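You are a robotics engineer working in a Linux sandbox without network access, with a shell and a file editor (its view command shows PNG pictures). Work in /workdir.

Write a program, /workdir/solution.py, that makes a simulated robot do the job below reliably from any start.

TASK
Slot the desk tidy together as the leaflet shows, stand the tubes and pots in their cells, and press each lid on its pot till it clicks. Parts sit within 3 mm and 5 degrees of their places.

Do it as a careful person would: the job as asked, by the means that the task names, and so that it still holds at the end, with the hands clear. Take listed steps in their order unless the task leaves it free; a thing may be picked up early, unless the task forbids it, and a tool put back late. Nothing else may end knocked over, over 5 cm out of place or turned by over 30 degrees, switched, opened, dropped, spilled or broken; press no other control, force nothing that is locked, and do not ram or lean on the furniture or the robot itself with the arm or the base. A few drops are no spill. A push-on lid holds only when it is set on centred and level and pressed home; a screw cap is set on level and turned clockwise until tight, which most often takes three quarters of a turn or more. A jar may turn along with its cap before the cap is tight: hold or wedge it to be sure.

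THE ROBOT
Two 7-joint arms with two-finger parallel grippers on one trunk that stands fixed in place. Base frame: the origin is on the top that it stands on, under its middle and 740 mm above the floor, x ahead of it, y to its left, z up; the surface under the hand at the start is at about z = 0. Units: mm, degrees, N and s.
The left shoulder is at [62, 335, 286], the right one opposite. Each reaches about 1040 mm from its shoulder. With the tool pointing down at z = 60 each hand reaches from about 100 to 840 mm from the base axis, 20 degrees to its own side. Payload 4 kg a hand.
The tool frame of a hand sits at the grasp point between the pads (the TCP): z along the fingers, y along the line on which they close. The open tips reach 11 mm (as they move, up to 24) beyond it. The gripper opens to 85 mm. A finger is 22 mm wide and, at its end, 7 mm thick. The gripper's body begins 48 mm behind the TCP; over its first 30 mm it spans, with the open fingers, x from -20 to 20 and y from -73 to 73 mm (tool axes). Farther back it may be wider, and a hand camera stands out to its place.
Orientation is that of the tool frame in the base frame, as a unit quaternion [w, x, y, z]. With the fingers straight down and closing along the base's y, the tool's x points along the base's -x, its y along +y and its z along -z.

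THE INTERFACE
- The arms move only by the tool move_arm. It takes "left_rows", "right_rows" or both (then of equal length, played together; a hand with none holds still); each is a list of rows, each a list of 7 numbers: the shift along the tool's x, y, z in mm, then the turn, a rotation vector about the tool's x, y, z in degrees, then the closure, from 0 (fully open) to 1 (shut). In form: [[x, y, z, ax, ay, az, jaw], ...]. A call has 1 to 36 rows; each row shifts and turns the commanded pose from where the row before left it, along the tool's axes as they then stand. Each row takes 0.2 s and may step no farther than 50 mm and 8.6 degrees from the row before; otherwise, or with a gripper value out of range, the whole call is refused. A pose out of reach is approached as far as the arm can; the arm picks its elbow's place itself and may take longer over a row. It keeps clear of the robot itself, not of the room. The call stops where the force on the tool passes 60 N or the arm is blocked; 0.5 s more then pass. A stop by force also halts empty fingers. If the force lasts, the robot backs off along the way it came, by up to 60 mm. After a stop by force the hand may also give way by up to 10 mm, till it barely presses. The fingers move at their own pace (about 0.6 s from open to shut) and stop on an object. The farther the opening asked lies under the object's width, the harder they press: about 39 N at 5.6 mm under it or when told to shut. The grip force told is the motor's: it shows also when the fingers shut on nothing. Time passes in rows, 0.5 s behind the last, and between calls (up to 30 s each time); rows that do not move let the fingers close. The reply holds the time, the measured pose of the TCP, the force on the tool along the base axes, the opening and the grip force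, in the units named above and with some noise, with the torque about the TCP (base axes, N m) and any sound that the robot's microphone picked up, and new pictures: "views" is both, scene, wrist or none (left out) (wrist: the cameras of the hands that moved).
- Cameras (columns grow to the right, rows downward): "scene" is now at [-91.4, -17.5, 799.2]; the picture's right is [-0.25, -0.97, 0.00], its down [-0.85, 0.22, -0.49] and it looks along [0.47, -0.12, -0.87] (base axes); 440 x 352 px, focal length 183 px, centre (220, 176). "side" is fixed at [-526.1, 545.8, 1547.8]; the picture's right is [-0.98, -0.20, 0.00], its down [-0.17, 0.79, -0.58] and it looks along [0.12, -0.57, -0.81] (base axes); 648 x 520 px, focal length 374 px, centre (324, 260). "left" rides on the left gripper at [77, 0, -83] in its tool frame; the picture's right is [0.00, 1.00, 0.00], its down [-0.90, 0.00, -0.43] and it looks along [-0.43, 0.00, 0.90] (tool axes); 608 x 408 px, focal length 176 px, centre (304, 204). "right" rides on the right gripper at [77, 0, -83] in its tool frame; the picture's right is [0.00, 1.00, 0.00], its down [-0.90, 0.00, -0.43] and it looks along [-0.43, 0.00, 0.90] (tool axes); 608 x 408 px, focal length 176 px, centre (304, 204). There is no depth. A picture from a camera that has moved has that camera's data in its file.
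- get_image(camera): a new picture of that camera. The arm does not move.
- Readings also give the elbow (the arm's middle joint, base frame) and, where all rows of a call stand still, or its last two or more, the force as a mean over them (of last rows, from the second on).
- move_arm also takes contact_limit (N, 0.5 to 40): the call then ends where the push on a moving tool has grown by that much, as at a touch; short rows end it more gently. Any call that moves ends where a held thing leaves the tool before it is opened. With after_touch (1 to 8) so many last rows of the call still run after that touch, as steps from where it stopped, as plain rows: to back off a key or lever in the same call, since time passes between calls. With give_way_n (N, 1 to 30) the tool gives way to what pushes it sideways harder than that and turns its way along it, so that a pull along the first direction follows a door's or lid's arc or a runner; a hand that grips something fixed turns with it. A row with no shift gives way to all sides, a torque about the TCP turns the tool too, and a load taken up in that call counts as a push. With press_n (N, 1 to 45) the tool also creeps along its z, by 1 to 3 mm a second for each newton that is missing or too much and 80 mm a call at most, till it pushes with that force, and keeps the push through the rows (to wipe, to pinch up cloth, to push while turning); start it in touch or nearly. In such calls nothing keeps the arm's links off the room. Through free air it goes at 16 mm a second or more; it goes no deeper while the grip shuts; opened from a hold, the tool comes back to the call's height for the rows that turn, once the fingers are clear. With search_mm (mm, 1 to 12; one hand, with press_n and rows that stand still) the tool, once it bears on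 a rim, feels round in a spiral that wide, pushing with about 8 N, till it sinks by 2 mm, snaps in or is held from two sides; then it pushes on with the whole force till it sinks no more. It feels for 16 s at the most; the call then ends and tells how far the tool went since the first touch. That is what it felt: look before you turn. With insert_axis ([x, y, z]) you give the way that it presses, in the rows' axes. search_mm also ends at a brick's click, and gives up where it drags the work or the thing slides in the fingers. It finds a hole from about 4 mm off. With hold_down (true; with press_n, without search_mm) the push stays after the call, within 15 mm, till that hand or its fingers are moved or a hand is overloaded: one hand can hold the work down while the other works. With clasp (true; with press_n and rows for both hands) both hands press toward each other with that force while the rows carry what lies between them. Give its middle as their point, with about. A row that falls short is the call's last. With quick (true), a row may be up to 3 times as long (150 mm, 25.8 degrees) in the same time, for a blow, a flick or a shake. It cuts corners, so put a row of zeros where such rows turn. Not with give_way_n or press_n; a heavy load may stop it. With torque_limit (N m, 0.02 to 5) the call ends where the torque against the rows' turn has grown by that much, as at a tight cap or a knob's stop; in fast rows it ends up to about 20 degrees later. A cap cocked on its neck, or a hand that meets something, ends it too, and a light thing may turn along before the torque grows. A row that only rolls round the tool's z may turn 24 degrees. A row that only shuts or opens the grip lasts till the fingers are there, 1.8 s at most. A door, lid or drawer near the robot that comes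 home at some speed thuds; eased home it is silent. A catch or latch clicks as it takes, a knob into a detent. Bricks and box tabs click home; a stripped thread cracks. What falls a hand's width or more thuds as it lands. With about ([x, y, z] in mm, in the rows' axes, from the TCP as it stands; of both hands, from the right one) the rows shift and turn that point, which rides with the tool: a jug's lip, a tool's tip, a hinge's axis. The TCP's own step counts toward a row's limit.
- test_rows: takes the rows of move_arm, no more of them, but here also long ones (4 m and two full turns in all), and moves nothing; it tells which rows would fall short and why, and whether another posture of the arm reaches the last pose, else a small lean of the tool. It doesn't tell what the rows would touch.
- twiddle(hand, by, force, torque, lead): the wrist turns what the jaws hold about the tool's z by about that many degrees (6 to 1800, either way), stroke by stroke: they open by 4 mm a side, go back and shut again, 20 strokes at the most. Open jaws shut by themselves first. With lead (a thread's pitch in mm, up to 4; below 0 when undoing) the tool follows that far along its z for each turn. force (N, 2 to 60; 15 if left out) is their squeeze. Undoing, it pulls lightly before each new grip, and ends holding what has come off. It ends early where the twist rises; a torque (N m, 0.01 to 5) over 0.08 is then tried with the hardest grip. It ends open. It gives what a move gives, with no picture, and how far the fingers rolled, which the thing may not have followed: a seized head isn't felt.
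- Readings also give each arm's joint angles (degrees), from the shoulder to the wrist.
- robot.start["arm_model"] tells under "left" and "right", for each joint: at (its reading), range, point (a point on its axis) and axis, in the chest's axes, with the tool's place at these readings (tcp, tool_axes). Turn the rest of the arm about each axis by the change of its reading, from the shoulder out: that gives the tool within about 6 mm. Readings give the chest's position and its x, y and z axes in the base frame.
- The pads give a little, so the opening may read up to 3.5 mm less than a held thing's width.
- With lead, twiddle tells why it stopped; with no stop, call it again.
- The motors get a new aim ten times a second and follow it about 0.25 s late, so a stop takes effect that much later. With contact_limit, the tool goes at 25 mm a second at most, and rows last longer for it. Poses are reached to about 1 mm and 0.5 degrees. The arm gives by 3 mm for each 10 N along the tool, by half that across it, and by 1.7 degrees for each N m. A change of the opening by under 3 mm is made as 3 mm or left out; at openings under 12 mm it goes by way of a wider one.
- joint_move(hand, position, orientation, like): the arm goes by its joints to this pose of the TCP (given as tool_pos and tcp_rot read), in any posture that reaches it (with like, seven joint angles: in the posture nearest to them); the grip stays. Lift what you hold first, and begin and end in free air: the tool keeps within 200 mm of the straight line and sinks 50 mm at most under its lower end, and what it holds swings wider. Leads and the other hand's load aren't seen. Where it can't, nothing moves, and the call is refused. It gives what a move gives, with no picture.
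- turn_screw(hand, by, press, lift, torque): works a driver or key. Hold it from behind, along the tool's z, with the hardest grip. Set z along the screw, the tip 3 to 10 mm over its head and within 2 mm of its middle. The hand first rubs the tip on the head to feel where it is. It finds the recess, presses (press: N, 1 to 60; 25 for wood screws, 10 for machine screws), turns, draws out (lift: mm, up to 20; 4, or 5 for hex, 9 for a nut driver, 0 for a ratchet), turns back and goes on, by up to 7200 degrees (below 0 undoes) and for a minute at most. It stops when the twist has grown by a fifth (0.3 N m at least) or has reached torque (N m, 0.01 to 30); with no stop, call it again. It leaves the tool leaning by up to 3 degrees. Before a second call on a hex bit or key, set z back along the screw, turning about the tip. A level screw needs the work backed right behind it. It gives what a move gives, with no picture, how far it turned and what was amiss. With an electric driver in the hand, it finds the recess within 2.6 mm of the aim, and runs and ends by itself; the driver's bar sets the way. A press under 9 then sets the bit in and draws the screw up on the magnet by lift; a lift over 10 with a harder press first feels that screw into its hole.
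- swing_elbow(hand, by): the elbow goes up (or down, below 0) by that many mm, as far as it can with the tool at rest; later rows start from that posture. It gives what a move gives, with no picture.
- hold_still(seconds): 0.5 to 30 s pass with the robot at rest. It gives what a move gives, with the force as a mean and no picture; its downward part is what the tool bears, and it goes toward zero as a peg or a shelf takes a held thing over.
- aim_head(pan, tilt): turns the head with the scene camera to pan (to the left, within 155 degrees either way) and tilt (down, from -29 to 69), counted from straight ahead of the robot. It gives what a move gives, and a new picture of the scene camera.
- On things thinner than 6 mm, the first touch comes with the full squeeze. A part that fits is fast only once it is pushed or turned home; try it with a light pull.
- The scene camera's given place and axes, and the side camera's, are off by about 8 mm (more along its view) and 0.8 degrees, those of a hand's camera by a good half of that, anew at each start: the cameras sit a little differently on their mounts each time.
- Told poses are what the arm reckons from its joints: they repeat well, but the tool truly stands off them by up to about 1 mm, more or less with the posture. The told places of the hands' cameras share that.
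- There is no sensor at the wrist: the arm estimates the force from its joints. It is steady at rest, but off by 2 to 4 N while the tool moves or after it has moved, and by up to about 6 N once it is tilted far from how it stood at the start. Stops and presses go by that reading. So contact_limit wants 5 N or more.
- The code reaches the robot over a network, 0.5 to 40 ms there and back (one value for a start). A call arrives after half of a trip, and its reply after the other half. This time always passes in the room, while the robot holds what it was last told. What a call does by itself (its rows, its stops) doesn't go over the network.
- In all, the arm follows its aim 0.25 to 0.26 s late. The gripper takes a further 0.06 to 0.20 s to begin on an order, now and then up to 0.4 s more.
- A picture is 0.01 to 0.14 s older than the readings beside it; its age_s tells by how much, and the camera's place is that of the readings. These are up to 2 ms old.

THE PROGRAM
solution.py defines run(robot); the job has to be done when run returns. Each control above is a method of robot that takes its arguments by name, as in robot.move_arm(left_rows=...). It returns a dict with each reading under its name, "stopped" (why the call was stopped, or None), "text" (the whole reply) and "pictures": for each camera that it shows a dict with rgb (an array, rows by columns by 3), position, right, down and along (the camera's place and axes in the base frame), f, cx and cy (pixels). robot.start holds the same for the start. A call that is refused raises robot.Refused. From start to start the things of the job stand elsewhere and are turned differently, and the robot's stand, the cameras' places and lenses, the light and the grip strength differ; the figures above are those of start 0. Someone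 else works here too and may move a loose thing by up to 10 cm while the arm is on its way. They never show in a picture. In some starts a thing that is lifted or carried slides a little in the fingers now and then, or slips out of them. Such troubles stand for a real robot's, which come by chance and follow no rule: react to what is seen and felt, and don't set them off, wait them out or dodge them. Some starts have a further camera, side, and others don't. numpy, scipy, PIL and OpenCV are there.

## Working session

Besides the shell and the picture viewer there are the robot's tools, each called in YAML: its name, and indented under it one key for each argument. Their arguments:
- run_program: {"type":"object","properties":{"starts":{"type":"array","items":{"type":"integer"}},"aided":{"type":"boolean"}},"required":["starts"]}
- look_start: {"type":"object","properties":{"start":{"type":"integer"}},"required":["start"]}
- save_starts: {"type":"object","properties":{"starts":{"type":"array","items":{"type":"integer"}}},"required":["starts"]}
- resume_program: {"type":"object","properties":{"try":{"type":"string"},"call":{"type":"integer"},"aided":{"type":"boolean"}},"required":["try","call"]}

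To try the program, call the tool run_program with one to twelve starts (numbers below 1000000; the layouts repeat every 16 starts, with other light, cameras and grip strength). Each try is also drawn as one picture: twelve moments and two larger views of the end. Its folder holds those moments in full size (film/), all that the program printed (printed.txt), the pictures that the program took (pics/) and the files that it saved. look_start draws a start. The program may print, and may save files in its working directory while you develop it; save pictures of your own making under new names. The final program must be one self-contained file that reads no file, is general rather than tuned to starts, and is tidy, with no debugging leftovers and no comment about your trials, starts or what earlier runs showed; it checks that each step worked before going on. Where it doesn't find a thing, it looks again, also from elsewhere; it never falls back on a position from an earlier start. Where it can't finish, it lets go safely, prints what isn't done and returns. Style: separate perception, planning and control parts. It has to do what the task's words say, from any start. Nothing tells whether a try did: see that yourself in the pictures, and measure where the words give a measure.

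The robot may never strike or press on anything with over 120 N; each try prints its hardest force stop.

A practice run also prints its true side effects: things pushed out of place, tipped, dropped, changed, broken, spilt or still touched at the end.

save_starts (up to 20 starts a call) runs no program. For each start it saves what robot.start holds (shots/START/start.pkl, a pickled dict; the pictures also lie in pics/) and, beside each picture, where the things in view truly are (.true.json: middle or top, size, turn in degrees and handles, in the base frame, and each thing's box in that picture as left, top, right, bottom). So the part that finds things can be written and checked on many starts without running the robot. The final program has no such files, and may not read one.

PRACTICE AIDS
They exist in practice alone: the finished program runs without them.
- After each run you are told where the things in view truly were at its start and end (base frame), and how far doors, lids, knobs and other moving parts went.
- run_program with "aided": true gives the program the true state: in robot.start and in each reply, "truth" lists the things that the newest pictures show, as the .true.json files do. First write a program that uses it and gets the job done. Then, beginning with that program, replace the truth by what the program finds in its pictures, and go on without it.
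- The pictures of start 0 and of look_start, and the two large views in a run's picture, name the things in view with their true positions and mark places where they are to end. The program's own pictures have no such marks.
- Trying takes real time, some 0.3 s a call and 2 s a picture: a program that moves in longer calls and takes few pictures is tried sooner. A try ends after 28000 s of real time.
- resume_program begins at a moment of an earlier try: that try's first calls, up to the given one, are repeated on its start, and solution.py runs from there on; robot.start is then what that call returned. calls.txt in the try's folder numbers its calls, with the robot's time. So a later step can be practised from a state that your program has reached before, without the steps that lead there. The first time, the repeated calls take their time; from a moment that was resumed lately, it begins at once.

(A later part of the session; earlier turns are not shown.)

View /workdir/pics/m.png

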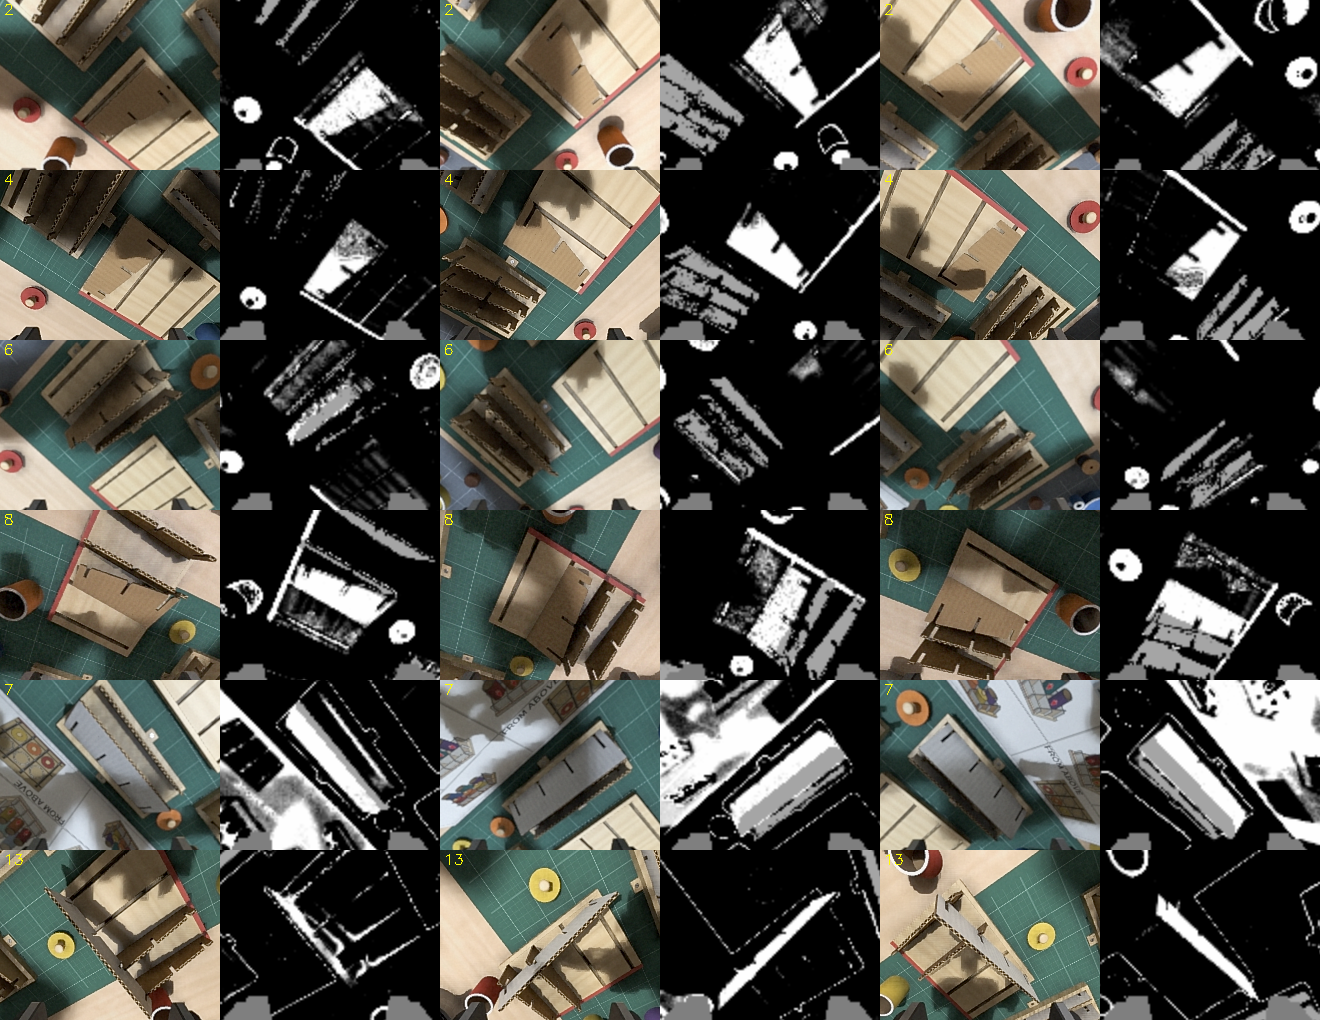

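```bash
cd /workdir/dev; python3 - <<'E'
from ed import *
sub('10','''    def outline(self):
        return np.array([[x, y, self.top(y)]''','''    def skin(self, grown):
        """Points on both faces and their normals; with `grown`, points that far outside the edges."""
        ends = self.half_length + grown
        if grown:
            spots = [(y, z) for y in np.linspace(-ends, ends, 6) for z in (-grown, self.top(y) + grown)]
            spots += [(y, share * self.top(y)) for y in (-ends, ends) for share in (0.25, 0.75)]
        else:
            spots = [(y, z) for y in np.linspace(4.0 - ends, ends - 4.0, 7) for z in np.linspace(4.0, self.top(y) - 4.0, 3)]
        return np.array([[0.0, y, z] for y, z in spots])

    def outline(self):
        return np.array([[x, y, self.top(y)]''')
sub('10','''    def trays(self):''','''    def leaflets(self):
        """The corners of the wedge that the leaflets take up, leaning back behind the slotted panels."""
        return self.racks[RACKS[1]].apply([[LEAFLET_FOOT + back, y, z] for y in LEAFLET_ENDS
                                           for back, z in ((0.0, 0.0), (200.0, 0.0), (200.0, 200.0 * LEAFLET_SLOPE))])

    def trays(self):''')
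sub('35','LEAFLET_FOOT, LEAFLET_SLOPE = 75.0, 1.3\n','')
sub('35','range(-230, 600, 15)','range(*LEAFLET_ENDS, 15)')
sub('10','CUP_RADIUS = 22.0\n','LEAFLET_FOOT, LEAFLET_SLOPE, LEAFLET_ENDS = 75.0, 1.3, (-230, 600)\nCUP_RADIUS = 22.0\n')
E
cat > src/27_fallen.py <<'E'
def brownness(rgb):
    """A measure of colour that shadows hardly change: grey board is low in it, wood middling, brown board high."""
    logs = np.log(rgb + 6.0)
    return logs[..., 0] - logs[..., 2] + 0.16 * logs.mean(-1)


class Votes:
    """For each pixel of a view: how far it speaks for a missing part, and how far off the known things are."""

    def __init__(self, view, scene):
        self.view = view
        rows, columns = np.mgrid[0:view.rgb.shape[0]:2, 0:view.rgb.shape[1]:2] + 0.5
        rays = view.camera.apply(np.dstack([(np.dstack([columns, rows]) - view.centre) / view.focal, np.ones_like(rows)]))

        def depth(solids):
            return np.min([np.full(rows.shape, 2000.0), *(solid.entry(view.camera.pos, rays) for solid in solids)], 0)

        trays, parts, leaflets = depth(map(Solid, scene.trays())), depth(scene.solids()), depth([Solid(scene.leaflets())])
        self.depth = np.float32(np.minimum(trays, parts))
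        self.rgb = cv2.resize(view.rgb, rows.shape[::-1], interpolation=cv2.INTER_AREA)
        self.free = view.free[::2, ::2] > 0
        self.wood = self.rgb[self.free & (trays < parts)]
        self.explained = cv2.dilate(np.uint8(np.minimum(parts, leaflets) < trays), np.ones((3, 3))) > 0

    def cast(self, part, wood):
        if isinstance(part, Panel):
            browner = brownness(self.rgb) - brownness(wood)
            greener = np.log((self.rgb[..., 1] + 6.0) / (self.rgb[..., 0] + 6.0) * wood[0] / wood[1])
            votes = np.min([browner - part.shade[0], part.shade[1] - browner, 0.3 - greener], 0) / 0.06
        else:
            votes = 4.0 * tint(part, self.rgb.reshape(-1, 3)).reshape(self.free.shape) - 1.0
        lit = np.clip(self.rgb.max(-1) / 60.0, 0.0, 1.0) ** 2
        self.votes = np.float32(np.clip(votes, -1.0, np.where(self.explained, 0.2, 1.0)) * self.free * lit)

    def at(self, points):
        """The votes for rows of points; none where they are hidden."""
        view = self.view
        pixels = view.project(points) / 2 - 0.25
        in_front = (points - view.camera.pos) @ view.camera.rot[:, 2] < view.pick(self.depth, pixels, cv2.INTER_NEAREST) + 4.0
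        return view.pick(self.votes, pixels) * in_front


def guess_fallen(views, part, scene, place, reach=130.0, count=12):
    """Poses, any way up, in which the part would cover what the views show of its colour: (score, pose), best first."""
    ballots = [Votes(view, scene) for view in views]
    wood = np.median(np.concatenate([ballot.wood for ballot in ballots]), 0)
    for ballot in ballots:
        ballot.cast(part, wood)
    middle = np.array([0.0, 0.0, part.height / 2])
    inside, outside, corners = part.skin(0.0) - middle, part.skin(6.0) - middle, part.corners() - middle
    points, weights = np.r_[inside, outside], np.r_[np.full(len(inside), 1 / len(inside)), np.full(len(outside), -0.5 / len(outside))]
    random = np.random.default_rng(0)

    def scores(places, turns):
        axes = turns.as_matrix()
        world = points @ axes.transpose(0, 2, 1) + places[:, None]
        total = 0.1 * np.minimum(places[:, 2] + (axes[:, 2] @ corners.T).min(1), 0.0)
        for ballot in ballots:
            facing = np.abs((unit(ballot.view.camera.pos - places) * axes[:, :, 0]).sum(1))
            total += facing * (ballot.at(world) @ weights) / len(ballots)
        return total

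    def scattered(number=30000):
        tilts = np.where(random.random(number) < 0.4, random.choice([-90.0, 90.0], number), random.uniform(-110, 110, number))
        turns = Rotation.from_euler("yxz", np.c_[tilts, 4 * random.standard_t(2, number), random.uniform(0, 360, number)], True)
        lowest = (turns.as_matrix()[:, 2] @ corners.T).min(1)
        support = np.where(random.random(number) < 0.8, random.uniform(0.0, BASE_TOP, number), random.uniform(0.0, 80.0, number))
        return np.c_[place[:2] + random.uniform(-reach, reach, (number, 2)), support - lowest], turns

    places, turns = scattered()
    for keep, step in zip((1000, 500, 300, 200, 150, 100, 100, 100, 100, 100), np.geomspace(12.0, 0.8, 10)):
        best = np.argsort(-scores(places, turns))[:keep]
        brood = 12000 // keep
        places, turns = np.repeat(places[best], brood, 0), turns[np.repeat(best, brood)]
        noise = step * random.normal(size=(len(places), 6)) * random.random((len(places), 1))
        noise[::brood] = 0.0
        places, turns = places + noise[:, :3], turns * Rotation.from_rotvec(noise[:, 3:] * [1, 2, 1], True)
        chosen = scores(places, turns).reshape(keep, brood).argmax(1) + brood * np.arange(keep)
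        places, turns = places[chosen], turns[chosen]
    found = []
    for score, place, axes in sorted(zip(scores(places, turns), places, turns.as_matrix()), key=lambda row: -row[0]):
        pose = Pose(place - axes @ middle, axes)
        if all(np.abs(pose.apply(part.corners()) - other.apply(part.corners())).max() > 6.0 for _, other in found):
            found.append((score, pose))
    return found[:count]


def panel_edges(view, pose, panel):
    """A panel's outline in the view, and the sides of the notches in the face that is turned to it."""
    near = math.copysign(BOARD / 2, pose.local(view.camera.pos)[0])
    notches = sum(line_edge([near, y + side * NOTCH / 2, low + 1.0], [near, y + side * NOTCH / 2, high - 1.0], [0, side, 0],
                            ANY_CHANGE, NOTCHES, 4.0) for y, low, high in panel.notches for side in (-1, 1))
    outline = silhouette(view, pose, [panel.corners()], ANY_CHANGE)
    return outline + notches if abs(unit(pose.local(view.camera.pos))[0]) > 0.5 else outline


NOTCHES = 2


def fit_fallen(views, part, guess, blockers=(), reaches=(3, 2, 1.5)):
    return fit_edges(views, lambda view, pose: panel_edges(view, pose, part), guess, (6,) * 6, reaches, blockers)
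E
cat > a.py <<'E'
from dd import *
import time
C=[c for c in cases(R15) if isinstance(c.part,Panel)]
rows=[]
def mid(p,pose): return pose.apply([0,0,36.5 if p in SLOPING else p.height/2])
def outl(p,pose):
    k=p.corners(); k=k[[0,1,3,2,0]]*[0,1,1]
    return pose.apply(np.concatenate([np.linspace(a,b,14) for a,b in zip(k,k[1:])]+[np.linspace([0,y,a],[0,y,b],6) for y,a,b in p.notches]))
for i in map(int,sys.argv[1:]):
    c=C[i]; row=[]; t=time.time(); V=c.views[:3]
    G=guess_fallen(V,c.part,c.scene,c.place); t1=time.time()-t
    bl=c.scene.solids()
    F=[fit_fallen(V,c.part,g,bl) for s,g in G[:8]]
    print(i,c.truth['centre'],c.truth['tilt'],round(t1,1),round(time.time()-t,1))
    for (s,g),f in list(zip(G,F))[:4]: print('   ',round(s,2),(mid(c.part,g)-c.truth['centre']).round(),round(math.degrees(math.acos(g.rot[2,2]))),'->',(mid(c.part,f.pose)-c.truth['centre']).round(1),round(math.degrees(math.acos(f.pose.rot[2,2]))),round(f.share(),2),f.count(),f.count(NOTCHES))
E
cd ..; python3 dev/a.py 2 3 4 5 6 7 8 10 13
```

```text
2 [280.0, 54.0, 17.0] 90 2.7 3.2
    1.15 [-0. -1. -1.] 91 -> [-0.7 -0.1  2.7] 91 0.84 313 67
    1.14 [-1. -0.  1.] 85 -> [-0.7 -0.1  2.7] 90 0.84 312 65
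    1.14 [-0. -1.  2.] 91 -> [-0.7 -0.1  2.7] 91 0.84 314 67
    1.09 [-5. -0.  3.] 96 -> [-4.   1.9  9.1] 97 0.67 248 41
3 [508.0, 1.0, 42.0] 8 2.2 2.7
    0.39 [-24. -13. -27.] 92 -> [-24.2 -14.8 -30.5] 93 0.46 205 67
    0.38 [  7.  52. -20.] 89 -> [  8.6  52.5 -26.4] 93 0.46 197 59
    0.38 [  8.  54. -23.] 94 -> [  9.3  53.9 -27.4] 92 0.45 191 66
    0.38 [-24. -14. -27.] 91 -> [-24.8 -14.5 -28.8] 92 0.47 206 72
4 [312.0, -18.0, 17.0] 90 2.1 2.6
    0.94 [ 1. 18. -5.] 91 -> [-1.8 18.3 -0.5] 91 0.69 257 18
    0.93 [ 5. -1. -2.] 90 -> [ 0.4 -0.1  0.9] 91 0.87 328 69
    0.9 [15. -1.  3.] 88 -> [13.7 -0.7  6.5] 88 0.66 246 34
    0.88 [ 1. 17.  3.] 87 -> [-0.9 18.   0.6] 90 0.67 252 13
5 [506.0, -100.0, 37.0] 4 2.4 2.9
    0.52 [-32. -11. -22.] 83 -> [-30.8 -12.2 -23.6] 64 0.68 367 83
    0.5 [-33. -12. -24.] 86 -> [-36.   -9.2 -26.4] 86 0.7 365 70
    0.5 [-24.  -7.   7.] 93 -> [-24.3  -8.1   6.6] 97 0.66 363 68
    0.49 [-28. -13. -10.] 81 -> [-29.  -11.  -10.6] 82 0.59 318 68
6 [355.0, 140.0, 42.0] 8 2.4 2.8
    0.28 [ -69. -120.  -34.] 82 -> [ -69.6 -120.2  -31.8] 79 0.33 122 26
    0.28 [ -16. -143.  -33.] 85 -> [ -17.2 -144.   -32. ] 91 0.52 193 21
    0.27 [ -67. -106.  -34.] 90 -> [ -66.  -107.6  -30.5] 87 0.27 100 7
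    0.27 [ -62. -104.  -34.] 94 -> [ -61.2 -104.   -37.2] 95 0.3 111 19
7 [485.0, -51.0, 36.0] 42 2.4 2.9
    0.7 [0. 0. 3.] 43 -> [0.9 0.2 1.7] 39 0.92 463 110
    0.69 [1. 0. 4.] 42 -> [0.9 0.2 1.6] 39 0.92 463 110
    0.63 [-3.  1. -2.] 126 -> [0.9 0.2 1.7] 141 0.69 386 29
    0.63 [-1. -2.  0.] 49 -> [0.9 0.2 1.5] 39 0.93 465 111
8 [230.0, -112.0, 33.0] 62 2.4 2.8
    0.89 [12. -6. -9.] 101 -> [14.3 -4.8 -9.9] 109 0.58 192 20
    0.86 [ 13.  -6. -12.] 96 -> [14.4 -5.1 -9.4] 111 0.58 193 20
    0.83 [ -9. -13.  -9.] 86 -> [ -4.2 -13.6  -7.9] 76 0.69 219 31
    0.83 [ -8. -13.  -5.] 83 -> [ -4.2 -14.   -7.7] 76 0.69 219 29
10 [321.0, -115.0, 17.0] 90 2.4 2.9
    1.22 [-10.   1.  -1.] 91 -> [-12.2   2.2   0. ] 91 0.71 265 21
    1.22 [-5. 17.  1.] 87 -> [-6.6 18.4  7.2] 79 0.65 243 17
    1.21 [-4.  0.  5.] 88 -> [-2.   0.1  3. ] 96 0.86 320 74
    1.19 [-6.  0.  3.] 92 -> [-2.1  0.1  3. ] 96 0.85 317 75
13 [272.0, 3.0, 73.0] 19 2.2 2.7
    0.32 [ -9. -40. -61.] 87 -> [ -7.4 -39.3 -67.5] 90 0.57 213 60
    0.3 [ -2. -12. -64.] 83 -> [ -3.  -12.4 -56.2] 108 0.63 275 57
    0.3 [ 15.  -9. -56.] 76 -> [ 13.7  -9.8 -56.5] 87 0.45 241 51
    0.3 [ -6. -38. -63.] 99 -> [ -5.8 -38.5 -66.9] 93 0.54 206 38
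```

```bash
cd /workdir/dev; python3 - <<'E'
from ed import *
sub('27','''        self.explained = cv2.dilate(np.uint8(np.minimum(parts, leaflets) < trays), np.ones((3, 3))) > 0
''','''        self.explained = cv2.dilate(np.uint8(np.minimum(parts, leaflets) < trays), np.ones((3, 3))) > 0
        logs = cv2.GaussianBlur(np.log(view.rgb + 15.0), (0, 0), 0.8)
        slopes = (np.gradient(logs, axis=1) + 1j * np.gradient(logs, axis=0)) ** 2
        known = cv2.morphologyEx(self.depth, cv2.MORPH_GRADIENT, np.ones((3, 3))) > 14.0
        slopes = slopes.mean(-1) / (np.abs(slopes).mean(-1) + 0.035 ** 2) * view.free * np.kron(1.0 - 0.6 * known, np.ones((2, 2)))
        self.grain = cv2.GaussianBlur(np.float32(np.dstack([slopes.real, slopes.imag])), (0, 0), 0.8)
''')
cut('27','    def at(self','def guess_fallen','''    def _in_front(self, points, pixels):
        camera = self.view.camera
        return (points - camera.pos) @ camera.rot[:, 2] < self.view.pick(self.depth, pixels / 2 - 0.25, cv2.INTER_NEAREST) + 4.0

    def at(self, points):
        """The votes for rows of points; none where they are hidden."""
        pixels = self.view.project(points)
        return self.view.pick(self.votes, pixels / 2 - 0.25) * self._in_front(points, pixels)

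    def lined(self, points, ahead):
        """How well the picture's edges run from the points toward those ahead, from -1 to 1."""
        pixels = self.view.project(points)
        dx, dy = np.moveaxis(self.view.project(ahead) - pixels, -1, 0)
        grain = self.view.pick(self.grain, pixels)
        return (grain[..., 0] * (dy * dy - dx * dx) - 2 * grain[..., 1] * dx * dy) / (dx * dx + dy * dy + 1e-3) * self._in_front(points, pixels)


''')
cut('27','    inside, outside, corners','    def scattered','''    inside, outside, corners = part.skin(0.0) - middle, part.skin(6.0) - middle, part.corners() - middle
    ring = part.corners()[[0, 1, 3, 2]] * [0, 1, 1] - middle
    rim = sum(line_edge(a, b, UP, spacing=12.0) for a, b in zip(ring, np.roll(ring, -1, 0)))
    rim += sum(line_edge([0, y + side * NOTCH / 2, low] - middle, [0, y + side * NOTCH / 2, high] - middle, UP, spacing=12.0)
               for y, low, high in part.notches for side in (-1, 1))
    tops = np.concatenate([pose.apply(other.outline()[::4]) for other, pose in scene.poses().items()])
    tops = tops[np.linalg.norm(tops[:, :2] - place[:2], axis=1) < reach + 130.0]
    random = np.random.default_rng(0)

    def scores(places, turns, sharpness):
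        axes = turns.as_matrix().astype(np.float32)

        def placed(points):
            return points @ axes.transpose(0, 2, 1) + places[:, None]

        total = 0.1 * np.minimum(placed(corners)[..., 2].min(1), 0.0)
        local = (tops - places[:, None]) @ axes
        down = local[..., 0] / np.where(np.abs(axes[:, 2:, 0]) < 0.05, 0.05, axes[:, 2:, 0])
        y, z = (local[..., 1:] - down[..., None] * axes[:, None, 2, 1:]).T
        through = (down.T > 6.0) & (np.abs(y) < part.half_length - 4) & (z + middle[2] > 4) & (z + middle[2] < part.top(y) - 4)
        total -= 0.1 * np.minimum(through.sum(0), 5)
        inner, outer = placed(inside), placed(outside)
        for ballot in ballots:
            facing = (unit(ballot.view.camera.pos - places) * axes[:, :, 0]).sum(1)
            total += np.abs(facing) ** 0.5 * (ballot.at(inner).mean(1) - np.maximum(ballot.at(outer), 0.0).mean(1)) / len(ballots)
            if sharpness:
                shift = (np.sign(facing)[:, None] * BOARD / 2 * axes[:, :, 0])[:, None]
                total += sharpness * ballot.lined(placed(rim.points) + shift, placed(rim.points + rim.along) + shift).mean(1) / len(ballots)
        return total

''')
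sub('27','''    for keep, step in zip((1000, 500, 300, 200, 150, 100, 100, 100, 100, 100), np.geomspace(12.0, 0.8, 10)):
        best = np.argsort(-scores(places, turns))[:keep]
        brood = 12000 // keep''','''    for keep, step in zip((1000, 600, 400, 300, 200, 150, 100, 60, 60, 60), np.geomspace(12.0, 1.5, 10)):
        sharpness = 0.0 if step > 7.0 else SHARP
        best = np.argsort(-scores(places, turns, sharpness))[:keep]
        brood = 8000 // keep''')
sub('27','scores(places, turns).reshape','scores(places, turns, sharpness).reshape')
sub('27','zip(scores(places, turns), places','zip(scores(places, turns, SHARP), places')
sub('27','NOTCHES = 2','NOTCHES = 2\nSHARP = 1.5')
sub('/workdir/dev/a.py','[:4]: print','[:3]: print')
E
cd ..; python3 dev/a.py 2 3 4 5 6 7 8 10 13
```

```text
2 [280.0, 54.0, 17.0] 90 5.7 6.2
    1.51 [-1. -0.  1.] 92 -> [-0.7 -0.1  2.7] 91 0.84 314 67
    1.47 [-0. -0.  3.] 88 -> [-0.3  0.6  7.9] 90 0.76 283 58
    1.43 [-2.  0.  2.] 96 -> [-0.7 -0.1  2.8] 91 0.83 307 66
3 [508.0, 1.0, 42.0] 8 5.6 6.1
    0.76 [ 6. 11.  4.] 12 -> [ 5.3 10.3 -5.8] 14 0.72 280 0
    0.74 [  2. -23.  12.] 11 -> [  1.8 -22.4  13.4] 14 0.69 268 0
    0.7 [ 3.  5. 12.] 15 -> [1.3 1.8 6.3] 15 0.74 287 0
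4 [312.0, -18.0, 17.0] 90 5.4 5.9
    1.26 [ 0. -1. -1.] 91 -> [ 0.3 -0.1  0.9] 91 0.87 328 70
    1.25 [ 1. -1. -2.] 92 -> [ 0.4 -0.1  0.9] 91 0.88 330 70
    1.16 [ 1. -1.  3.] 81 -> [ 0.3 -0.1  0.9] 91 0.87 328 70
5 [506.0, -100.0, 37.0] 4 5.7 6.2
    0.87 [-0.  1.  6.] 5 -> [-0.   0.4  1.6] 4 0.91 355 0
    0.78 [ 4. 12. 10.] 10 -> [ 3.2 11.4  8.4] 9 0.84 326 0
    0.76 [-4. -1.  7.] 12 -> [-4.8  0.4  2.3] 13 0.75 294 0
6 [355.0, 140.0, 42.0] 8 4.8 5.2
    0.87 [-7. 72. 10.] 36 -> [-5.6 73.8  6. ] 37 0.67 200 0
    0.84 [-23.  82.   1.] 34 -> [-22.3  83.4   3.6] 32 0.62 185 0
    0.83 [-16.  78.   0.] 34 -> [-16.7  77.8  -1.1] 38 0.69 204 0
7 [485.0, -51.0, 36.0] 42 5.3 5.8
    1.38 [-0.  0.  1.] 42 -> [0.9 0.2 1.7] 39 0.93 466 110
    1.37 [-0.  1.  1.] 41 -> [0.9 0.2 1.6] 39 0.92 464 110
    1.27 [-0.  1.  4.] 41 -> [0.9 0.2 1.7] 39 0.92 464 110
8 [230.0, -112.0, 33.0] 62 4.5 4.9
    1.34 [ 0. -1. -1.] 60 -> [ 0.1 -0.9  1.1] 62 0.92 312 67
    1.16 [ 0. -1.  4.] 52 -> [ 0.1 -0.9  1.1] 62 0.92 315 68
    1.04 [ 1. -9.  4.] 57 -> [ 1.4 -5.6  3.6] 56 0.75 260 43
10 [321.0, -115.0, 17.0] 90 5.9 6.4
    1.69 [-2.  1.  1.] 89 -> [-2.1  0.1  3. ] 96 0.85 317 75
    1.68 [-3. -0.  3.] 88 -> [-2.   0.1  3. ] 96 0.85 318 75
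    1.66 [-3. -0.  3.] 92 -> [-2.   0.1  3. ] 96 0.85 318 75
13 [272.0, 3.0, 73.0] 19 5.9 6.3
    0.47 [ 77. -90.  41.] 81 -> [ 77.8 -89.5  39.8] 81 0.6 137 0
    0.43 [  90. -117.  -28.] 9 -> [  90.9 -123.4  -24. ] 11 0.63 226 0
    0.41 [  87. -107.  -18.] 10 -> [  85.6 -105.6  -14.4] 11 0.71 257 0
```

```bash
cd /workdir; grep -A12 "PART purple" runs/015_start48/log.txt | cut -c1-250; python3 - <<'E'
import pickle,numpy as np
np.set_printoptions(precision=2,suppress=True,linewidth=200)
s=pickle.load(open('shots/0/start.pkl','rb'))
for side in('left','right'):
    m=s['arm_model'][side]
    print({k:np.array(v).tolist() if k!='point' else np.array(v).round().tolist() for k,v in m.items() if k in('at','axis','point','tcp')})
E
```

```text
243 v47 PART purple tube left 15 [ 0.   0.  91.1] 12 210.0 240.0
244 v47    swing [ 29.  52. -39.  48.  29.  87.  78.] -> [ 29.  52. -39.  48.  29.  87.  78.] [407.7 161.8   0.5] 0.0 None
249 v47    ! None ['left hand out of reach, approached as far as the arm can: row 21 (row 21: the arm would meet the other arm; short by 5.0 mm and 2.0 degrees)'] [ 115.1 -247.6  167.5] [  74.   41.   -7.   74.   -8.   61. -104.]
250 v48   confirm purple tube 0.81 [ 109.3 -248.5] err[0.7 0.5 0. ] tilt0
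256 v49   confirm purple tube 0.55 [ 108.7 -249.2] err[1.3 1.2 0. ] tilt0
257 v49   grip [ 109.8 -248.3   91.5] F[-1.9 -2.4  1.1] op43.5 
259 v50 EVENT drop purple tube 2 [ 110.  -248.6  133.4]
261 v50    ! fell short ['left hand out of reach, approached as far as the arm can: row 1 (row 1: the arm would meet the other arm; short by 34.0 mm and 0.0 degrees)'] [ 110.1 -248.8  133.6] [  75.   43.   -8.   78.   -7.   56. -106.]
262 v50    ! fell short ['left hand out of reach, approached as far as the arm can: row 1 (row 1: the arm would meet the other arm; short by 31.0 mm and 0.0 degrees)'] [ 110.  -248.7  133.5] [  75.   43.   -8.   78.   -7.   56. -106.]
262 v50    swing [  75.   43.   -8.   78.   -7.   56. -106.] -> [  75.   43.   -8.   78.   -7.   56. -106.] [ -0.6  -0.2 -93.5] 0.0 None
263 v50    ! fell short ['left hand out of reach, approached as far as the arm can: row 1 (row 1: the arm would meet the other arm; short by 34.0 mm and 0.0 degrees)'] [ 110.1 -248.7  133.6] [  75.   43.   -8.   78.   -7.   56. -106.]
264 v50    ! fell short ['left hand out of reach, approached as far as the arm can: row 1 (row 1: the arm would meet the other arm; short by 31.0 mm and 0.0 degrees)'] [ 110.  -248.7  133.6] [  75.   43.   -8.   78.   -7.   56. -106.]
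264 v50    swing [  75.   43.   -8.   78.   -7.   56. -106.] -> [  75.   43.   -8.   78.   -7.   56. -106.] [ -0.6  -0.2 -93.4] 0.0 None
{'at': [23.16, 36.38, -16.07, 51.93, 9.46, 92.74, 144.25], 'point': [[60.0, 330.0, -128.0], [62.0, 335.0, 0.0], [179.0, 292.0, 169.0], [290.0, 238.0, 340.0], [456.0, 111.0, 351.0], [541.0, 49.0, 356.0], [541.0, 49.0, 188.0]], 'axis': [[0.0, 0.0, -1.0], [0.3934, 0.9194, 0.0], [0.5453, -0.2333, 0.8051], [0.583, 0.7957, -0.1642], [0.8104, -0.5839, 0.0478], [0.5845, 0.8114, -0.0001], [-0.0001, 0.0, -1.0]], 'tcp': [541.2, 48.7, 46.4]}
{'at': [18.63, 22.15, 53.81, 82.73, -17.8, 84.03, -145.05], 'point': [[60.0, -330.0, -128.0], [62.0, -335.0, 0.0], [139.0, -316.0, 195.0], [217.0, -285.0, 388.0], [391.0, -399.0, 364.0], [477.0, -459.0, 353.0], [477.0, -459.0, 186.0]], 'axis': [[0.0, 0.0, 1.0], [-0.3195, 0.9476, 0.0], [-0.3572, -0.1204, -0.9262], [0.5197, 0.7984, -0.3042], [-0.8151, 0.57, 0.1035], [0.5731, 0.8195, -0.0002], [-0.0003, 0.0004, 1.0]], 'tcp': [477.2, -459.3, 43.8]}
```

```bash
cd /workdir; cat > dev/a.py <<'E'
from dd import *
V=vs((15,48))
R=V[49].tool.rot
print(V[49].tool.heading,V[48].tool.heading)
for pos in ([115.1,-247.6,167.5],[110,-248.7,133.6],[110,-248.7,91]):
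    T=Pose(pos,R)
    print([ (z,round(float(np.linalg.norm(np.maximum(np.abs(T.local([62,-335,z])-np.concatenate([gripper_boxes(44),CAMERA_AND_WRIST]).mean(1))-np.abs(np.diff(np.concatenate([gripper_boxes(44),CAMERA_AND_WRIST]),axis=1)[:,0])/2,0),axis=1).min()))) for z in (100,160,220,286,350)], np.linalg.norm(np.cross(T.pos-[62,-335,286],R[:,2])))
import pickle
from scipy.spatial.transform import Rotation as Ro
# wrist conventions
for side,j,m in(('left',[23.16, 36.38, -16.07, 51.93, 9.46, 92.74, 144.25],1),('right',[18.63, 22.15, 53.81, 82.73, -17.8, 84.03, -145.05],-1)):
  for s3,s5 in itertools.product((1,-1),(1,-1)):
    F=about_z(-m*j[0])@turn([0,j[1],0])@about_z(s3*m*j[2])@turn([0,j[3],0])@about_z(s5*m*j[4])@turn([0,j[5],0])@about_z(m*(j[6]-180))
    print(side,s3,s5,np.linalg.norm(turn_vector(F.T@DOWN)).round(1))
E
python3 dev/a.py; grep -h "out of reach" runs/01[2-5]*/log.txt | cut -c1-230 | sort | uniq | head -20
```

```text
-149.94001628209503 -151.97576969049302
[(100, 91), (160, 77), (220, 69), (286, 65), (350, 84)] 122.73164605489231
[(100, 74), (160, 73), (220, 57), (286, 68), (350, 80)] 125.4149053188718
[(100, 76), (160, 59), (220, 63), (286, 80), (350, 89)] 133.58300554763503
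left 1 1 0.0
left 1 -1 18.9
left -1 1 32.1
left -1 -1 25.2
right 1 1 0.0
right 1 -1 35.6
right -1 1 107.6
right -1 -1 107.2
210 v40    ! fell short ['left hand out of reach, approached as far as the arm can: row 2 (row 2: joint 4 at its end (1 is at the shoulder); short by 31.0 mm and 0.0 degrees)'] [ 275.2 -338.7  195.8] [ 73.  71.  39.   2. -39. 107.
223 v42    ! fell short ['left hand out of reach, approached as far as the arm can: row 1 (row 1: joint 4 at its end (1 is at the shoulder); short by 6.0 mm and 0.0 degrees)'] [ 312.2 -326.7  190.9] [ 69.  72.  -6.   2.   6. 105. 
249 v47    ! None ['left hand out of reach, approached as far as the arm can: row 21 (row 21: the arm would meet the other arm; short by 5.0 mm and 2.0 degrees)'] [ 115.1 -247.6  167.5] [  74.   41.   -7.   74.   -8.   61. -104.]
261 v50    ! fell short ['left hand out of reach, approached as far as the arm can: row 1 (row 1: the arm would meet the other arm; short by 34.0 mm and 0.0 degrees)'] [ 110.1 -248.8  133.6] [  75.   43.   -8.   78.   -7.   56. -1
262 v50    ! fell short ['left hand out of reach, approached as far as the arm can: row 1 (row 1: the arm would meet the other arm; short by 31.0 mm and 0.0 degrees)'] [ 110.  -248.7  133.5] [  75.   43.   -8.   78.   -7.   56. -1
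263 v50    ! fell short ['left hand out of reach, approached as far as the arm can: row 1 (row 1: the arm would meet the other arm; short by 34.0 mm and 0.0 degrees)'] [ 110.1 -248.7  133.6] [  75.   43.   -8.   78.   -7.   56. -1
264 v50    ! fell short ['left hand out of reach, approached as far as the arm can: row 1 (row 1: the arm would meet the other arm; short by 31.0 mm and 0.0 degrees)'] [ 110.  -248.7  133.6] [  75.   43.   -8.   78.   -7.   56. -1
264 v50    ! fell short ['left hand out of reach, approached as far as the arm can: row 1 (row 1: the arm would meet the other arm; short by 33.0 mm and 0.0 degrees)'] [ 110.1 -248.7  133.6] [  75.   43.   -8.   78.   -7.   56. -1
266 v50    ! fell short ['left hand out of reach, approached as far as the arm can: row 1 (row 1: the arm would meet the other arm; short by 33.0 mm and 0.0 degrees)'] [ 110.1 -248.7  133.6] [  75.   43.   -8.   78.   -7.   56. -1
268 v50    ! fell short ['left hand out of reach, approached as far as the arm can: row 1 (row 1: the arm would meet the other arm; short by 31.0 mm and 0.0 degrees)'] [ 110.  -248.8  133.5] [  75.   43.   -8.   78.   -7.   56. -1
352 v74    ! fell short ['right hand out of reach, approached as far as the arm can: row 12 (row 12: joint 1 at its end (1 is at the shoulder); short by 9.0 mm and 1.0 degrees)'] [380.1 -29.7 243.5] [175. -48.  92.  94.  48.  86. 
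354 v74    ! fell short ['right hand out of reach, approached as far as the arm can: row 2 (row 2: joint 1 at its end (1 is at the shoulder); short by 23.0 mm and 3.0 degrees)'] [380.1 -29.1 244.7] [176. -47.  94.  94.  47.  84.  
356 v74    ! fell short ['right hand out of reach, approached as far as the arm can: row 1 (row 1: joint 1 at its end (1 is at the shoulder); short by 23.0 mm and 3.0 degrees)'] [380.9 -28.2 245.5] [175. -45.  95.  94.  46.  83.  
```

```bash
cd /workdir/dev; python3 - <<'E'
from ed import *
sub('00','''    @property
    def heading(self):''','''    @property
    def tilt(self):
        return math.degrees(math.acos(np.clip(self.rot[2, 2], -1.0, 1.0)))

    @property
    def heading(self):''')
cut('10','    def skin(self, grown)','    def outline(self):\n        return np.array([[x, y','''    def border(self, grown=0.0):
        """The corners of its middle plane, in order round it."""
        ends = self.half_length + grown
        return np.array([[0.0, -ends, -grown], [0.0, -ends, self.top(-ends) + grown],
                         [0.0, ends, self.top(ends) + grown], [0.0, ends, -grown]])

    def filling(self):
        front_low, front_high, back_high, back_low = self.border(-4.0)
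        return np.linspace(np.linspace(front_low, front_high, 3), np.linspace(back_low, back_high, 3), 7).reshape(-1, 3)

''')
sub('10','''    def outline(self):
        return circle(CUP_RADIUS, self.height, 32)''','''    def filling(self):
        return np.concatenate([circle(CUP_RADIUS - 3.0, z, 6) for z in np.linspace(3.0, self.height - 5.0, 4)])

    def outline(self):
        return circle(CUP_RADIUS, self.height, 32)''')
sub('10','''    def outline(self):
        return np.r_[circle(CUP_RADIUS, LID_DISC)''','''    def filling(self):
        return np.concatenate([circle(radius, (PLUG + LID_DISC) / 2, 10) for radius in (15.0, CUP_RADIUS - 1.5)])

    def outline(self):
        return np.r_[circle(CUP_RADIUS, LID_DISC)''')
sub('10','''    """A part's frame lies in the middle of its underside; `home` is that frame in the base's."""
    name: str
    home: Pose
    height: float
''','''    """A part's frame lies in the middle of its underside; `home` is that frame in the base's.

    Each kind gives the `corners` of its hull, points `filling` its coloured body and the `outline` of its top."""
    name: str
    home: Pose
    height: float

    @property
    def middle(self):
        return self.height / 2 * UP
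''')
sub('26','''KNOB = 1


''','')
sub('20','FLUTES = -1\n','FLUTES, KNOB, RIM, NOTCHES = -1, -2, -3, -4\n')
sub('26','circle_edge(CUP_BORE, part.height, -1.0) + circle_edge(CUP_RADIUS, part.height, 1.0, BLUE)','circle_edge(CUP_BORE, part.height, -1.0, label=RIM) + circle_edge(CUP_RADIUS, part.height, 1.0, BLUE)')
cut('28','def round_slip','@dataclass\nclass Hold')
E
cat > src/27_fallen.py <<'E'
def brownness(rgb):
    """A measure of colour that shadows hardly change: grey board is low in it, wood middling, brown board high."""
    logs = np.log(rgb + 6.0)
    return logs[..., 0] - logs[..., 2] + 0.16 * logs.mean(-1)


def likeness(part, rgb, wood):
    """How far each pixel's colour speaks for the part, from -1 to 1, where bare wood shows the colour `wood`."""
    if isinstance(part, Panel):
        browner = brownness(rgb) - brownness(wood)
        greener = np.log((rgb[..., 1] + 6.0) / (rgb[..., 0] + 6.0) * wood[0] / wood[1])
        votes = np.min([browner - part.shade[0], part.shade[1] - browner, 0.3 - greener], 0) / 0.06
    else:
        votes = 4.0 * tint(part, rgb.reshape(-1, 3)).reshape(rgb.shape[:2]) - 1.0
    return np.clip(votes, -1.0, 1.0) * np.clip(rgb.max(-1) / 60.0, 0.0, 1.0) ** 2


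class Witness:
    """What a view shows beyond the known things: colours, at half its size, and edges."""

    def __init__(self, view, scene):
        self.view, self.votes = view, None
        rows, columns = np.mgrid[0:view.rgb.shape[0]:2, 0:view.rgb.shape[1]:2] + 0.5
        rays = view.camera.apply(np.dstack([(np.dstack([columns, rows]) - view.centre) / view.focal, np.ones_like(rows)]))
        trays, parts, leaflets = (np.min([solid.entry(view.camera.pos, rays) for solid in solids], 0).clip(max=2000.0)
                                  for solids in (map(Solid, scene.trays()), scene.solids(), [Solid(scene.leaflets())]))
        self.depth = np.float32(np.minimum(trays, parts))
        self.rgb = cv2.resize(view.rgb, rows.shape[::-1], interpolation=cv2.INTER_AREA)
        self.wood = self.rgb[(view.free[::2, ::2] > 0) & (trays < parts)]
        self.explained = cv2.dilate(np.uint8(np.minimum(parts, leaflets) < trays), np.ones((3, 3))) > 0
        logs = cv2.GaussianBlur(np.log(view.rgb + 15.0), (0, 0), 0.8)
        slopes = (np.gradient(logs, axis=1) + 1j * np.gradient(logs, axis=0)) ** 2
        known = np.kron(cv2.morphologyEx(self.depth, cv2.MORPH_GRADIENT, np.ones((3, 3))) > 14.0, np.ones((2, 2)))
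        slopes = slopes.mean(-1) / (np.abs(slopes).mean(-1) + 0.035 ** 2) * view.free * (1.0 - 0.6 * known)
        self.edges = cv2.GaussianBlur(np.float32(np.dstack([slopes.real, slopes.imag])), (0, 0), 0.8)

    def ask_for(self, part, wood):
        votes = np.minimum(likeness(part, self.rgb, wood), np.where(self.explained, 0.2, 1.0))
        self.votes = np.float32(votes * self.view.free[::2, ::2])

    def _sight(self, points):
        view = self.view
        pixels = view.project(points)
        depth = view.pick(self.depth, pixels / 2 - 0.25, cv2.INTER_NEAREST)
        return pixels, (points - view.camera.pos) @ view.camera.rot[:, 2] < depth + 4.0

    def colour(self, points):
        """How far the colour at rows of points speaks for the part asked for; 0 where they are hidden."""
        pixels, in_sight = self._sight(points)
        return self.view.pick(self.votes, pixels / 2 - 0.25) * in_sight

    def lines(self, points, ahead):
        """How well the picture's edges run from rows of points toward those ahead, from -1 to 1."""
        pixels, in_sight = self._sight(points)
        run, edges = (self.view.project(ahead) - pixels) @ [1, 1j], self.view.pick(self.edges, pixels) @ [1, -1j]
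        return -(edges * run ** 2).real / (np.abs(run) ** 2 + 1e-3) * in_sight


def panel_lines(panel, x=0.0, spacing=4.0):
    """The border and the sides of the notches in a plane of a panel."""
    border = panel.border() + [x, 0.0, 0.0]
    return (sum(line_edge(a, b, unit((a + b) / 2 - border.mean(0)), ANY_CHANGE, 0, spacing)
                for a, b in zip(border, np.roll(border, -1, 0)))
            + sum(line_edge([x, y + side * NOTCH / 2, low + 1.0], [x, y + side * NOTCH / 2, high - 1.0], [0, side, 0],
                            ANY_CHANGE, NOTCHES, spacing) for y, low, high in panel.notches for side in (-1, 1)))


class Search:
    """A search for a part that may lie any way up.  Many poses are tried at once, each as its middle and its axes."""

    def __init__(self, views, part, scene):
        self.part = part
        self.witnesses = [Witness(view, scene) for view in views]
        wood = np.concatenate([witness.wood for witness in self.witnesses])
        for witness in self.witnesses:
            witness.ask_for(part, np.median(wood, 0) if len(wood) else np.array([200.0, 175.0, 145.0]))
        self.tops = np.concatenate([pose.apply(other.outline()[::4]) for other, pose in scene.poses().items()])
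        self.random = np.random.default_rng(0)

    def _placed(self, points, middles, axes):
        return (points - self.part.middle) @ axes.transpose(0, 2, 1) + middles[:, None]

    def _cuts(self, middles, axes):
        """How many points on the tops of known things lie above the panel."""
        panel, tops = self.part, self.tops[np.linalg.norm(self.tops - middles.mean(0), axis=1) < 260.0]
        local = (tops - middles[:, None]) @ axes + panel.middle
        drop = local[..., 0] / np.where(np.abs(axes[:, 2:, 0]) < 0.05, 0.05, axes[:, 2:, 0])
        y, z = local[..., 1] - drop * axes[:, 2:, 1], local[..., 2] - drop * axes[:, 2:, 2]
        return ((drop > 6.0) & (np.abs(y) < panel.half_length - 4.0) & (z > 4.0) & (z < panel.top(y) - 4.0)).sum(1)

    def _panel_scores(self, middles, axes, sharp):
        panel, lines, border = self.part, panel_lines(self.part, spacing=12.0), self.part.border(6.0)
        halo = np.linspace(border, np.roll(border, -1, 0), 4, endpoint=False).reshape(-1, 3)
        inside, outside, starts, ends = (self._placed(points, middles, axes) for points in
                                         (panel.filling(), halo, lines.points, lines.points + lines.along))
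        scores = []
        for witness in self.witnesses:
            facing = (unit(witness.view.camera.pos - middles) * axes[:, :, 0]).sum(1)
            score = np.abs(facing) ** 0.5 * (witness.colour(inside).mean(1) - witness.colour(outside).clip(0.0).mean(1))
            to_face = (np.sign(facing)[:, None] * BOARD / 2 * axes[:, :, 0])[:, None]
            scores.append(score + 1.5 * witness.lines(starts + to_face, ends + to_face).mean(1) if sharp else score)
        return np.mean(scores, 0) - 0.1 * self._cuts(middles, axes).clip(max=5)

    def scores(self, middles, axes, sharp=True):
        """How well the views bear the poses out: by colour, and with `sharp` by edges too."""
        sunk = self._placed(self.part.corners(), middles, axes)[..., 2].min(1).clip(max=0.0)
        if isinstance(self.part, Panel):
            return self._panel_scores(middles, axes, sharp) + 0.1 * sunk
        inside = self._placed(self.part.filling(), middles, axes)
        return np.mean([witness.colour(inside).mean(1) for witness in self.witnesses], 0) + 0.1 * sunk

    def _scatter(self, place, reach, number):
        """Random poses round a place, most of them such as things come to rest in."""
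        def often(usual, unusual):
            return np.where(self.random.random(number) < 0.6, usual, unusual)

        uniform = partial(self.random.uniform, size=number)
        angles = np.c_[often(self.random.choice([-90, 0, 90], number) + uniform(-12, 12), uniform(-180, 180)),
                       often(uniform(-3, 3), self.random.normal(0, 18, number)), uniform(0, 360)]
        axes = Rotation.from_euler("yxz", angles, degrees=True).as_matrix()
        lowest = self._placed(self.part.corners(), np.zeros((number, 3)), axes)[..., 2].min(1)
        return place * [1, 1, 0] + np.c_[uniform(-reach, reach), uniform(-reach, reach),
                                         often(uniform(0, BASE_TOP), uniform(0, 90)) - lowest], axes

    def guesses(self, place, reach, count=8):
        """The likeliest poses round a place: the best of many, improved by ever smaller random steps."""
        batches = [self._scatter(place, reach, 10000) for _ in range(6)]
        scores = np.concatenate([self.scores(*batch, sharp=False) for batch in batches])
        middles, axes = (np.concatenate(values) for values in zip(*batches))
        for keep, step in zip((1000, 600, 400, 300, 200, 150, 100, 60, 60, 60), np.geomspace(12.0, 1.5, 10)):
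            brood = 6000 // keep
            parents = np.repeat(np.argsort(-scores)[:keep], brood)
            steps = step * self.random.normal(size=(len(parents), 6)) * self.random.random((len(parents), 1))
            steps[::brood] = 0.0
            middles, axes = middles[parents] + steps[:, :3], axes[parents] @ turn(steps[:, 3:] * [1, 2, 1])
            scores = self.scores(middles, axes, sharp=step < 7.0)
            best = scores.reshape(keep, brood).argmax(1) + brood * np.arange(keep)
            middles, axes, scores = middles[best], axes[best], scores[best]
        poses = []
        for index in np.argsort(-scores):
            pose = Pose(middles[index] - axes[index] @ self.part.middle, axes[index])
            if all(np.linalg.norm(pose.pos - other.pos) > 5.0 for other in poses):
                poses.append(pose)
        return poses[:count]


def fit_any_way(views, part, guess, blockers=(), reaches=(4, 2, 1.5)):
    """A part's pose near the guess, whichever way up it is."""
    def edges(view, pose):
        eye = pose.local(view.camera.pos)
        if isinstance(part, Panel):
            lines = panel_lines(part, math.copysign(BOARD / 2, eye[0]))
            bodies, marks = [part.corners()], lines[(lines.label == NOTCHES) & (abs(unit(eye)[0]) > 0.35)]
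        else:
            if isinstance(part, Cup):
                bodies, marks = [cylinder(CUP_RADIUS, 0.0, part.height)], circle_edge(CUP_BORE, part.height, -1.0, label=RIM)
            else:
                bodies = [cylinder(CUP_RADIUS, PLUG, LID_DISC), cylinder(CUP_BORE, 0.0, PLUG),
                          cylinder(KNOB_RADIUS, LID_DISC, part.height, 12)]
                marks = circle_edge(KNOB_RADIUS, part.height, 1.0, BLUE, KNOB, 20)
            marks = marks[np.full(len(marks), unit(eye - part.height * UP)[2] > 0.3)]
        return silhouette(view, pose, bodies, ANY_CHANGE) + marks

    panels = [(part, level(0.0, 0.0, 0.0))] if isinstance(part, Panel) else []
    return fit_edges(views, edges, guess, (6, 6, 6, 8, 8, 8 * len(panels)), reaches, blockers, panels=panels)


def find_any_way(views, part, scene, place, reach):
    """The likeliest pose round a place for a part that has fallen."""
    search, blockers = Search(views, part, scene), scene.solids()
    centre = part.filling().mean(0)
    over = Pose(2.0 * centre * UP, turn([0.0, 180.0, 0.0]))
    sightings = []
    for guess in search.guesses(place, reach):
        for start in (guess, guess @ over):
            fit = fit_any_way(views, part, start, blockers, (4, 2, 1.5) if isinstance(part, Panel) else (6, 4, 2, 1.5))
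            score = search.scores(fit.pose.apply(part.middle)[None], fit.pose.rot[None])[0]
            sightings.append(Sighting(fit.share() ** 2 * max(0.0, score) ** 0.5, fit.pose))
            sightings[-1].dbg = (round(fit.share(), 2), round(score, 2), fit.count(), fit.count(FLUTES), fit.count(NOTCHES, RIM, KNOB))
    find_any_way.all = sightings
    return max(sightings, key=lambda sighting: sighting.sureness)
E
python3 - <<'E'
from ed import *
sub('00','import lru_cache','import lru_cache, partial')
sub('28','def likeness(slips)','def agreement(slips)'); sub('28','likeness(','agreement(',0)
sub('20','''    seen = view.sees(world, blockers, -0.5) & (np.linalg.norm(lengthwise, axis=1) > 3.2)''','''    facing = unit(view.camera.pos - world) @ (pose.rot @ placed.rot[:, 2])
    seen = view.sees(world, blockers, -0.5) & (np.linalg.norm(lengthwise, axis=1) > 3.2) & (facing > 0.3)''')
E
cat > a.py <<'E'
from dd import *
import time
C=[c for c in cases(R15)]
def mid(p,pose): return pose.apply([0,0,36.5 if p in SLOPING else p.height/2])
for i,c in enumerate(C):
    if i%2!=int(sys.argv[1]) or not c.views: continue
    t=time.time(); V=c.views[-6:]
    s=find_any_way(V,c.part,c.scene,c.place,130)
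    o=[x for x in find_any_way.all if np.linalg.norm(x.pose.pos-s.pose.pos)>8]; o=max(o,key=lambda x:x.sureness) if o else s
    print(i,c.part.name[:9],c.truth['tilt'],'|',round(s.sureness,2),(mid(c.part,s.pose)-c.truth['centre']).round(1),round(s.pose.tilt),*s.dbg,'| next',round(o.sureness,2),round(time.time()-t))
E
cd ..; export OMP_NUM_THREADS=1; (python3 dev/a.py 0 >/tmp/o0 2>&1 & python3 dev/a.py 1 > /tmp/o1 2>&1; wait); sort -n /tmp/o0 /tmp/o1
```

```text
1 tall slot 0 | 0.46 [ 3.1 10.3  6.9] 175 0.78 0.59 603 0 0 | next 0.39 21
3 red pot l 0 | 0.83 [ 0.1 -1.  -0.7] 1 0.94 0.86 306 0 117 | next 0.34 5
5 tall slot 8 | 0.68 [-0.5 -0.5  1. ] 9 0.86 0.83 797 142 0 | next 0.48 11
7 orange po 0 | 0.91 [-0.9  0.1  0. ] 0 0.96 0.97 311 0 107 | next 0.37 5
9 tall slot 4 | 0.72 [0.2 0.2 1.3] 5 0.94 0.65 873 144 0 | next 0.59 11
11 red pot l 0 | 0.79 [-0.4 -0.1 -1.7] 1 0.92 0.85 299 0 115 | next 0.0 6
13 tall slot 42 | 0.89 [ 0.3 -0.1 -0. ] 41 0.88 1.35 1098 113 336 | next 0.42 11
15 red pot l 0 | 0.92 [-0.6 -0.3 -0.8] 1 0.99 0.88 320 0 120 | next 0.0 5
17 tall slot 0 | 0.29 [ 1.9 35.8  7.8] 174 0.66 0.45 525 0 33 | next 0.27 9
19 sloping p 90 | 0.86 [-2.1 -0.2  2.3] 97 0.83 1.53 621 0 149 | next 0.35 9
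21 yellow po 0 | 0.06 [  3.3  -2.7 -46.1] 168 0.62 0.02 144 0 0 | next 0.04 6
23 sloping p 0 | 0.42 [-0.3 -0.  -2.5] 3 0.84 0.35 585 74 0 | next 0.25 9
25 purple tu 0 | 0.0 [126.4 -57.    5.7] 176 0.74 -0.0 40 0 0 | next 0.0 6
27 sloping p 0 | 0.34 [-0.9  0.3 -0.5] 1 0.8 0.28 557 91 0 | next 0.17 9
29 teal tube 69 | 0.76 [ 0.9  0.7 -0.9] 69 0.96 0.69 503 0 48 | next 0.75 5
```

```bash
cd /workdir; cat /tmp/o0 | tail -20; free -m
```

```text
               total        used        free      shared  buff/cache   available
Mem:            3984         347        3639          13         220        3637
Swap:              0           0           0
```

```bash
cd /workdir; sed -i 's/@functools.lru_cache(None)/@functools.lru_cache(1)/; s/,all=V))/))/' dev/dd.py; python3 dev/a.py 0
```

```text
0 sloping p 0 | 0.44 [ 0.3 -0.2  0.1] 0 0.88 0.32 611 88 0 | next 0.31 9
4 sloping p 90 | 0.71 [-0.8  0.3  4.3] 97 0.75 1.57 560 0 122 | next 0.52 9
6 blue tube 90 | 0.49 [-0.5 -0.8 -0.5] 90 0.71 0.96 367 0 0 | next 0.48 5
8 sloping p 90 | 0.88 [ 0.3 -0.3  0.8] 91 0.89 1.22 668 0 140 | next 0.44 9
10 red pot 32 | 0.49 [0.4 0.6 0.2] 31 0.96 0.29 610 0 280 | next 0.47 6
12 sloping p 8 | 0.31 [-21.    9.   10.2] 27 0.73 0.33 532 33 50 | next 0.24 9
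14 purple tu 0 | 0.0 [136.1 171.6 137.8] 29 0.0 0.0 0 0 0 | next 0.0 5
16 sloping p 62 | 0.94 [ 0.2 -0.8  1. ] 61 0.91 1.29 643 20 137 | next 0.45 8
18 orange po 37 | 0.87 [ 0.2  6.2 -5.9] 132 0.96 0.91 154 0 0 | next 0.79 6
20 tall slot 0 | 0.4 [ 0.7 19.4  5.5] 175 0.75 0.5 577 0 0 | next 0.39 9
22 orange po 0 | 0.39 [-1.1 -1.1 -0.5] 1 0.95 0.19 307 0 112 | next 0.1 5
24 tall slot 19 | 0.38 [ -3.3  -2.1 -12.1] 163 0.8 0.35 548 0 0 | next 0.37 11
26 orange po 0 | 0.78 [-0.8 -0.4  0.6] 1 0.96 0.7 312 0 110 | next 0.0 6
28 tall slot 0 | 0.42 [39.2 23.1  7.2] 179 0.7 0.73 546 0 0 | next 0.39 9
30 red pot l 0 | 0.9 [ -0.3   1.  -10.6] 177 0.98 0.89 176 0 0 | next 0.84 5
```

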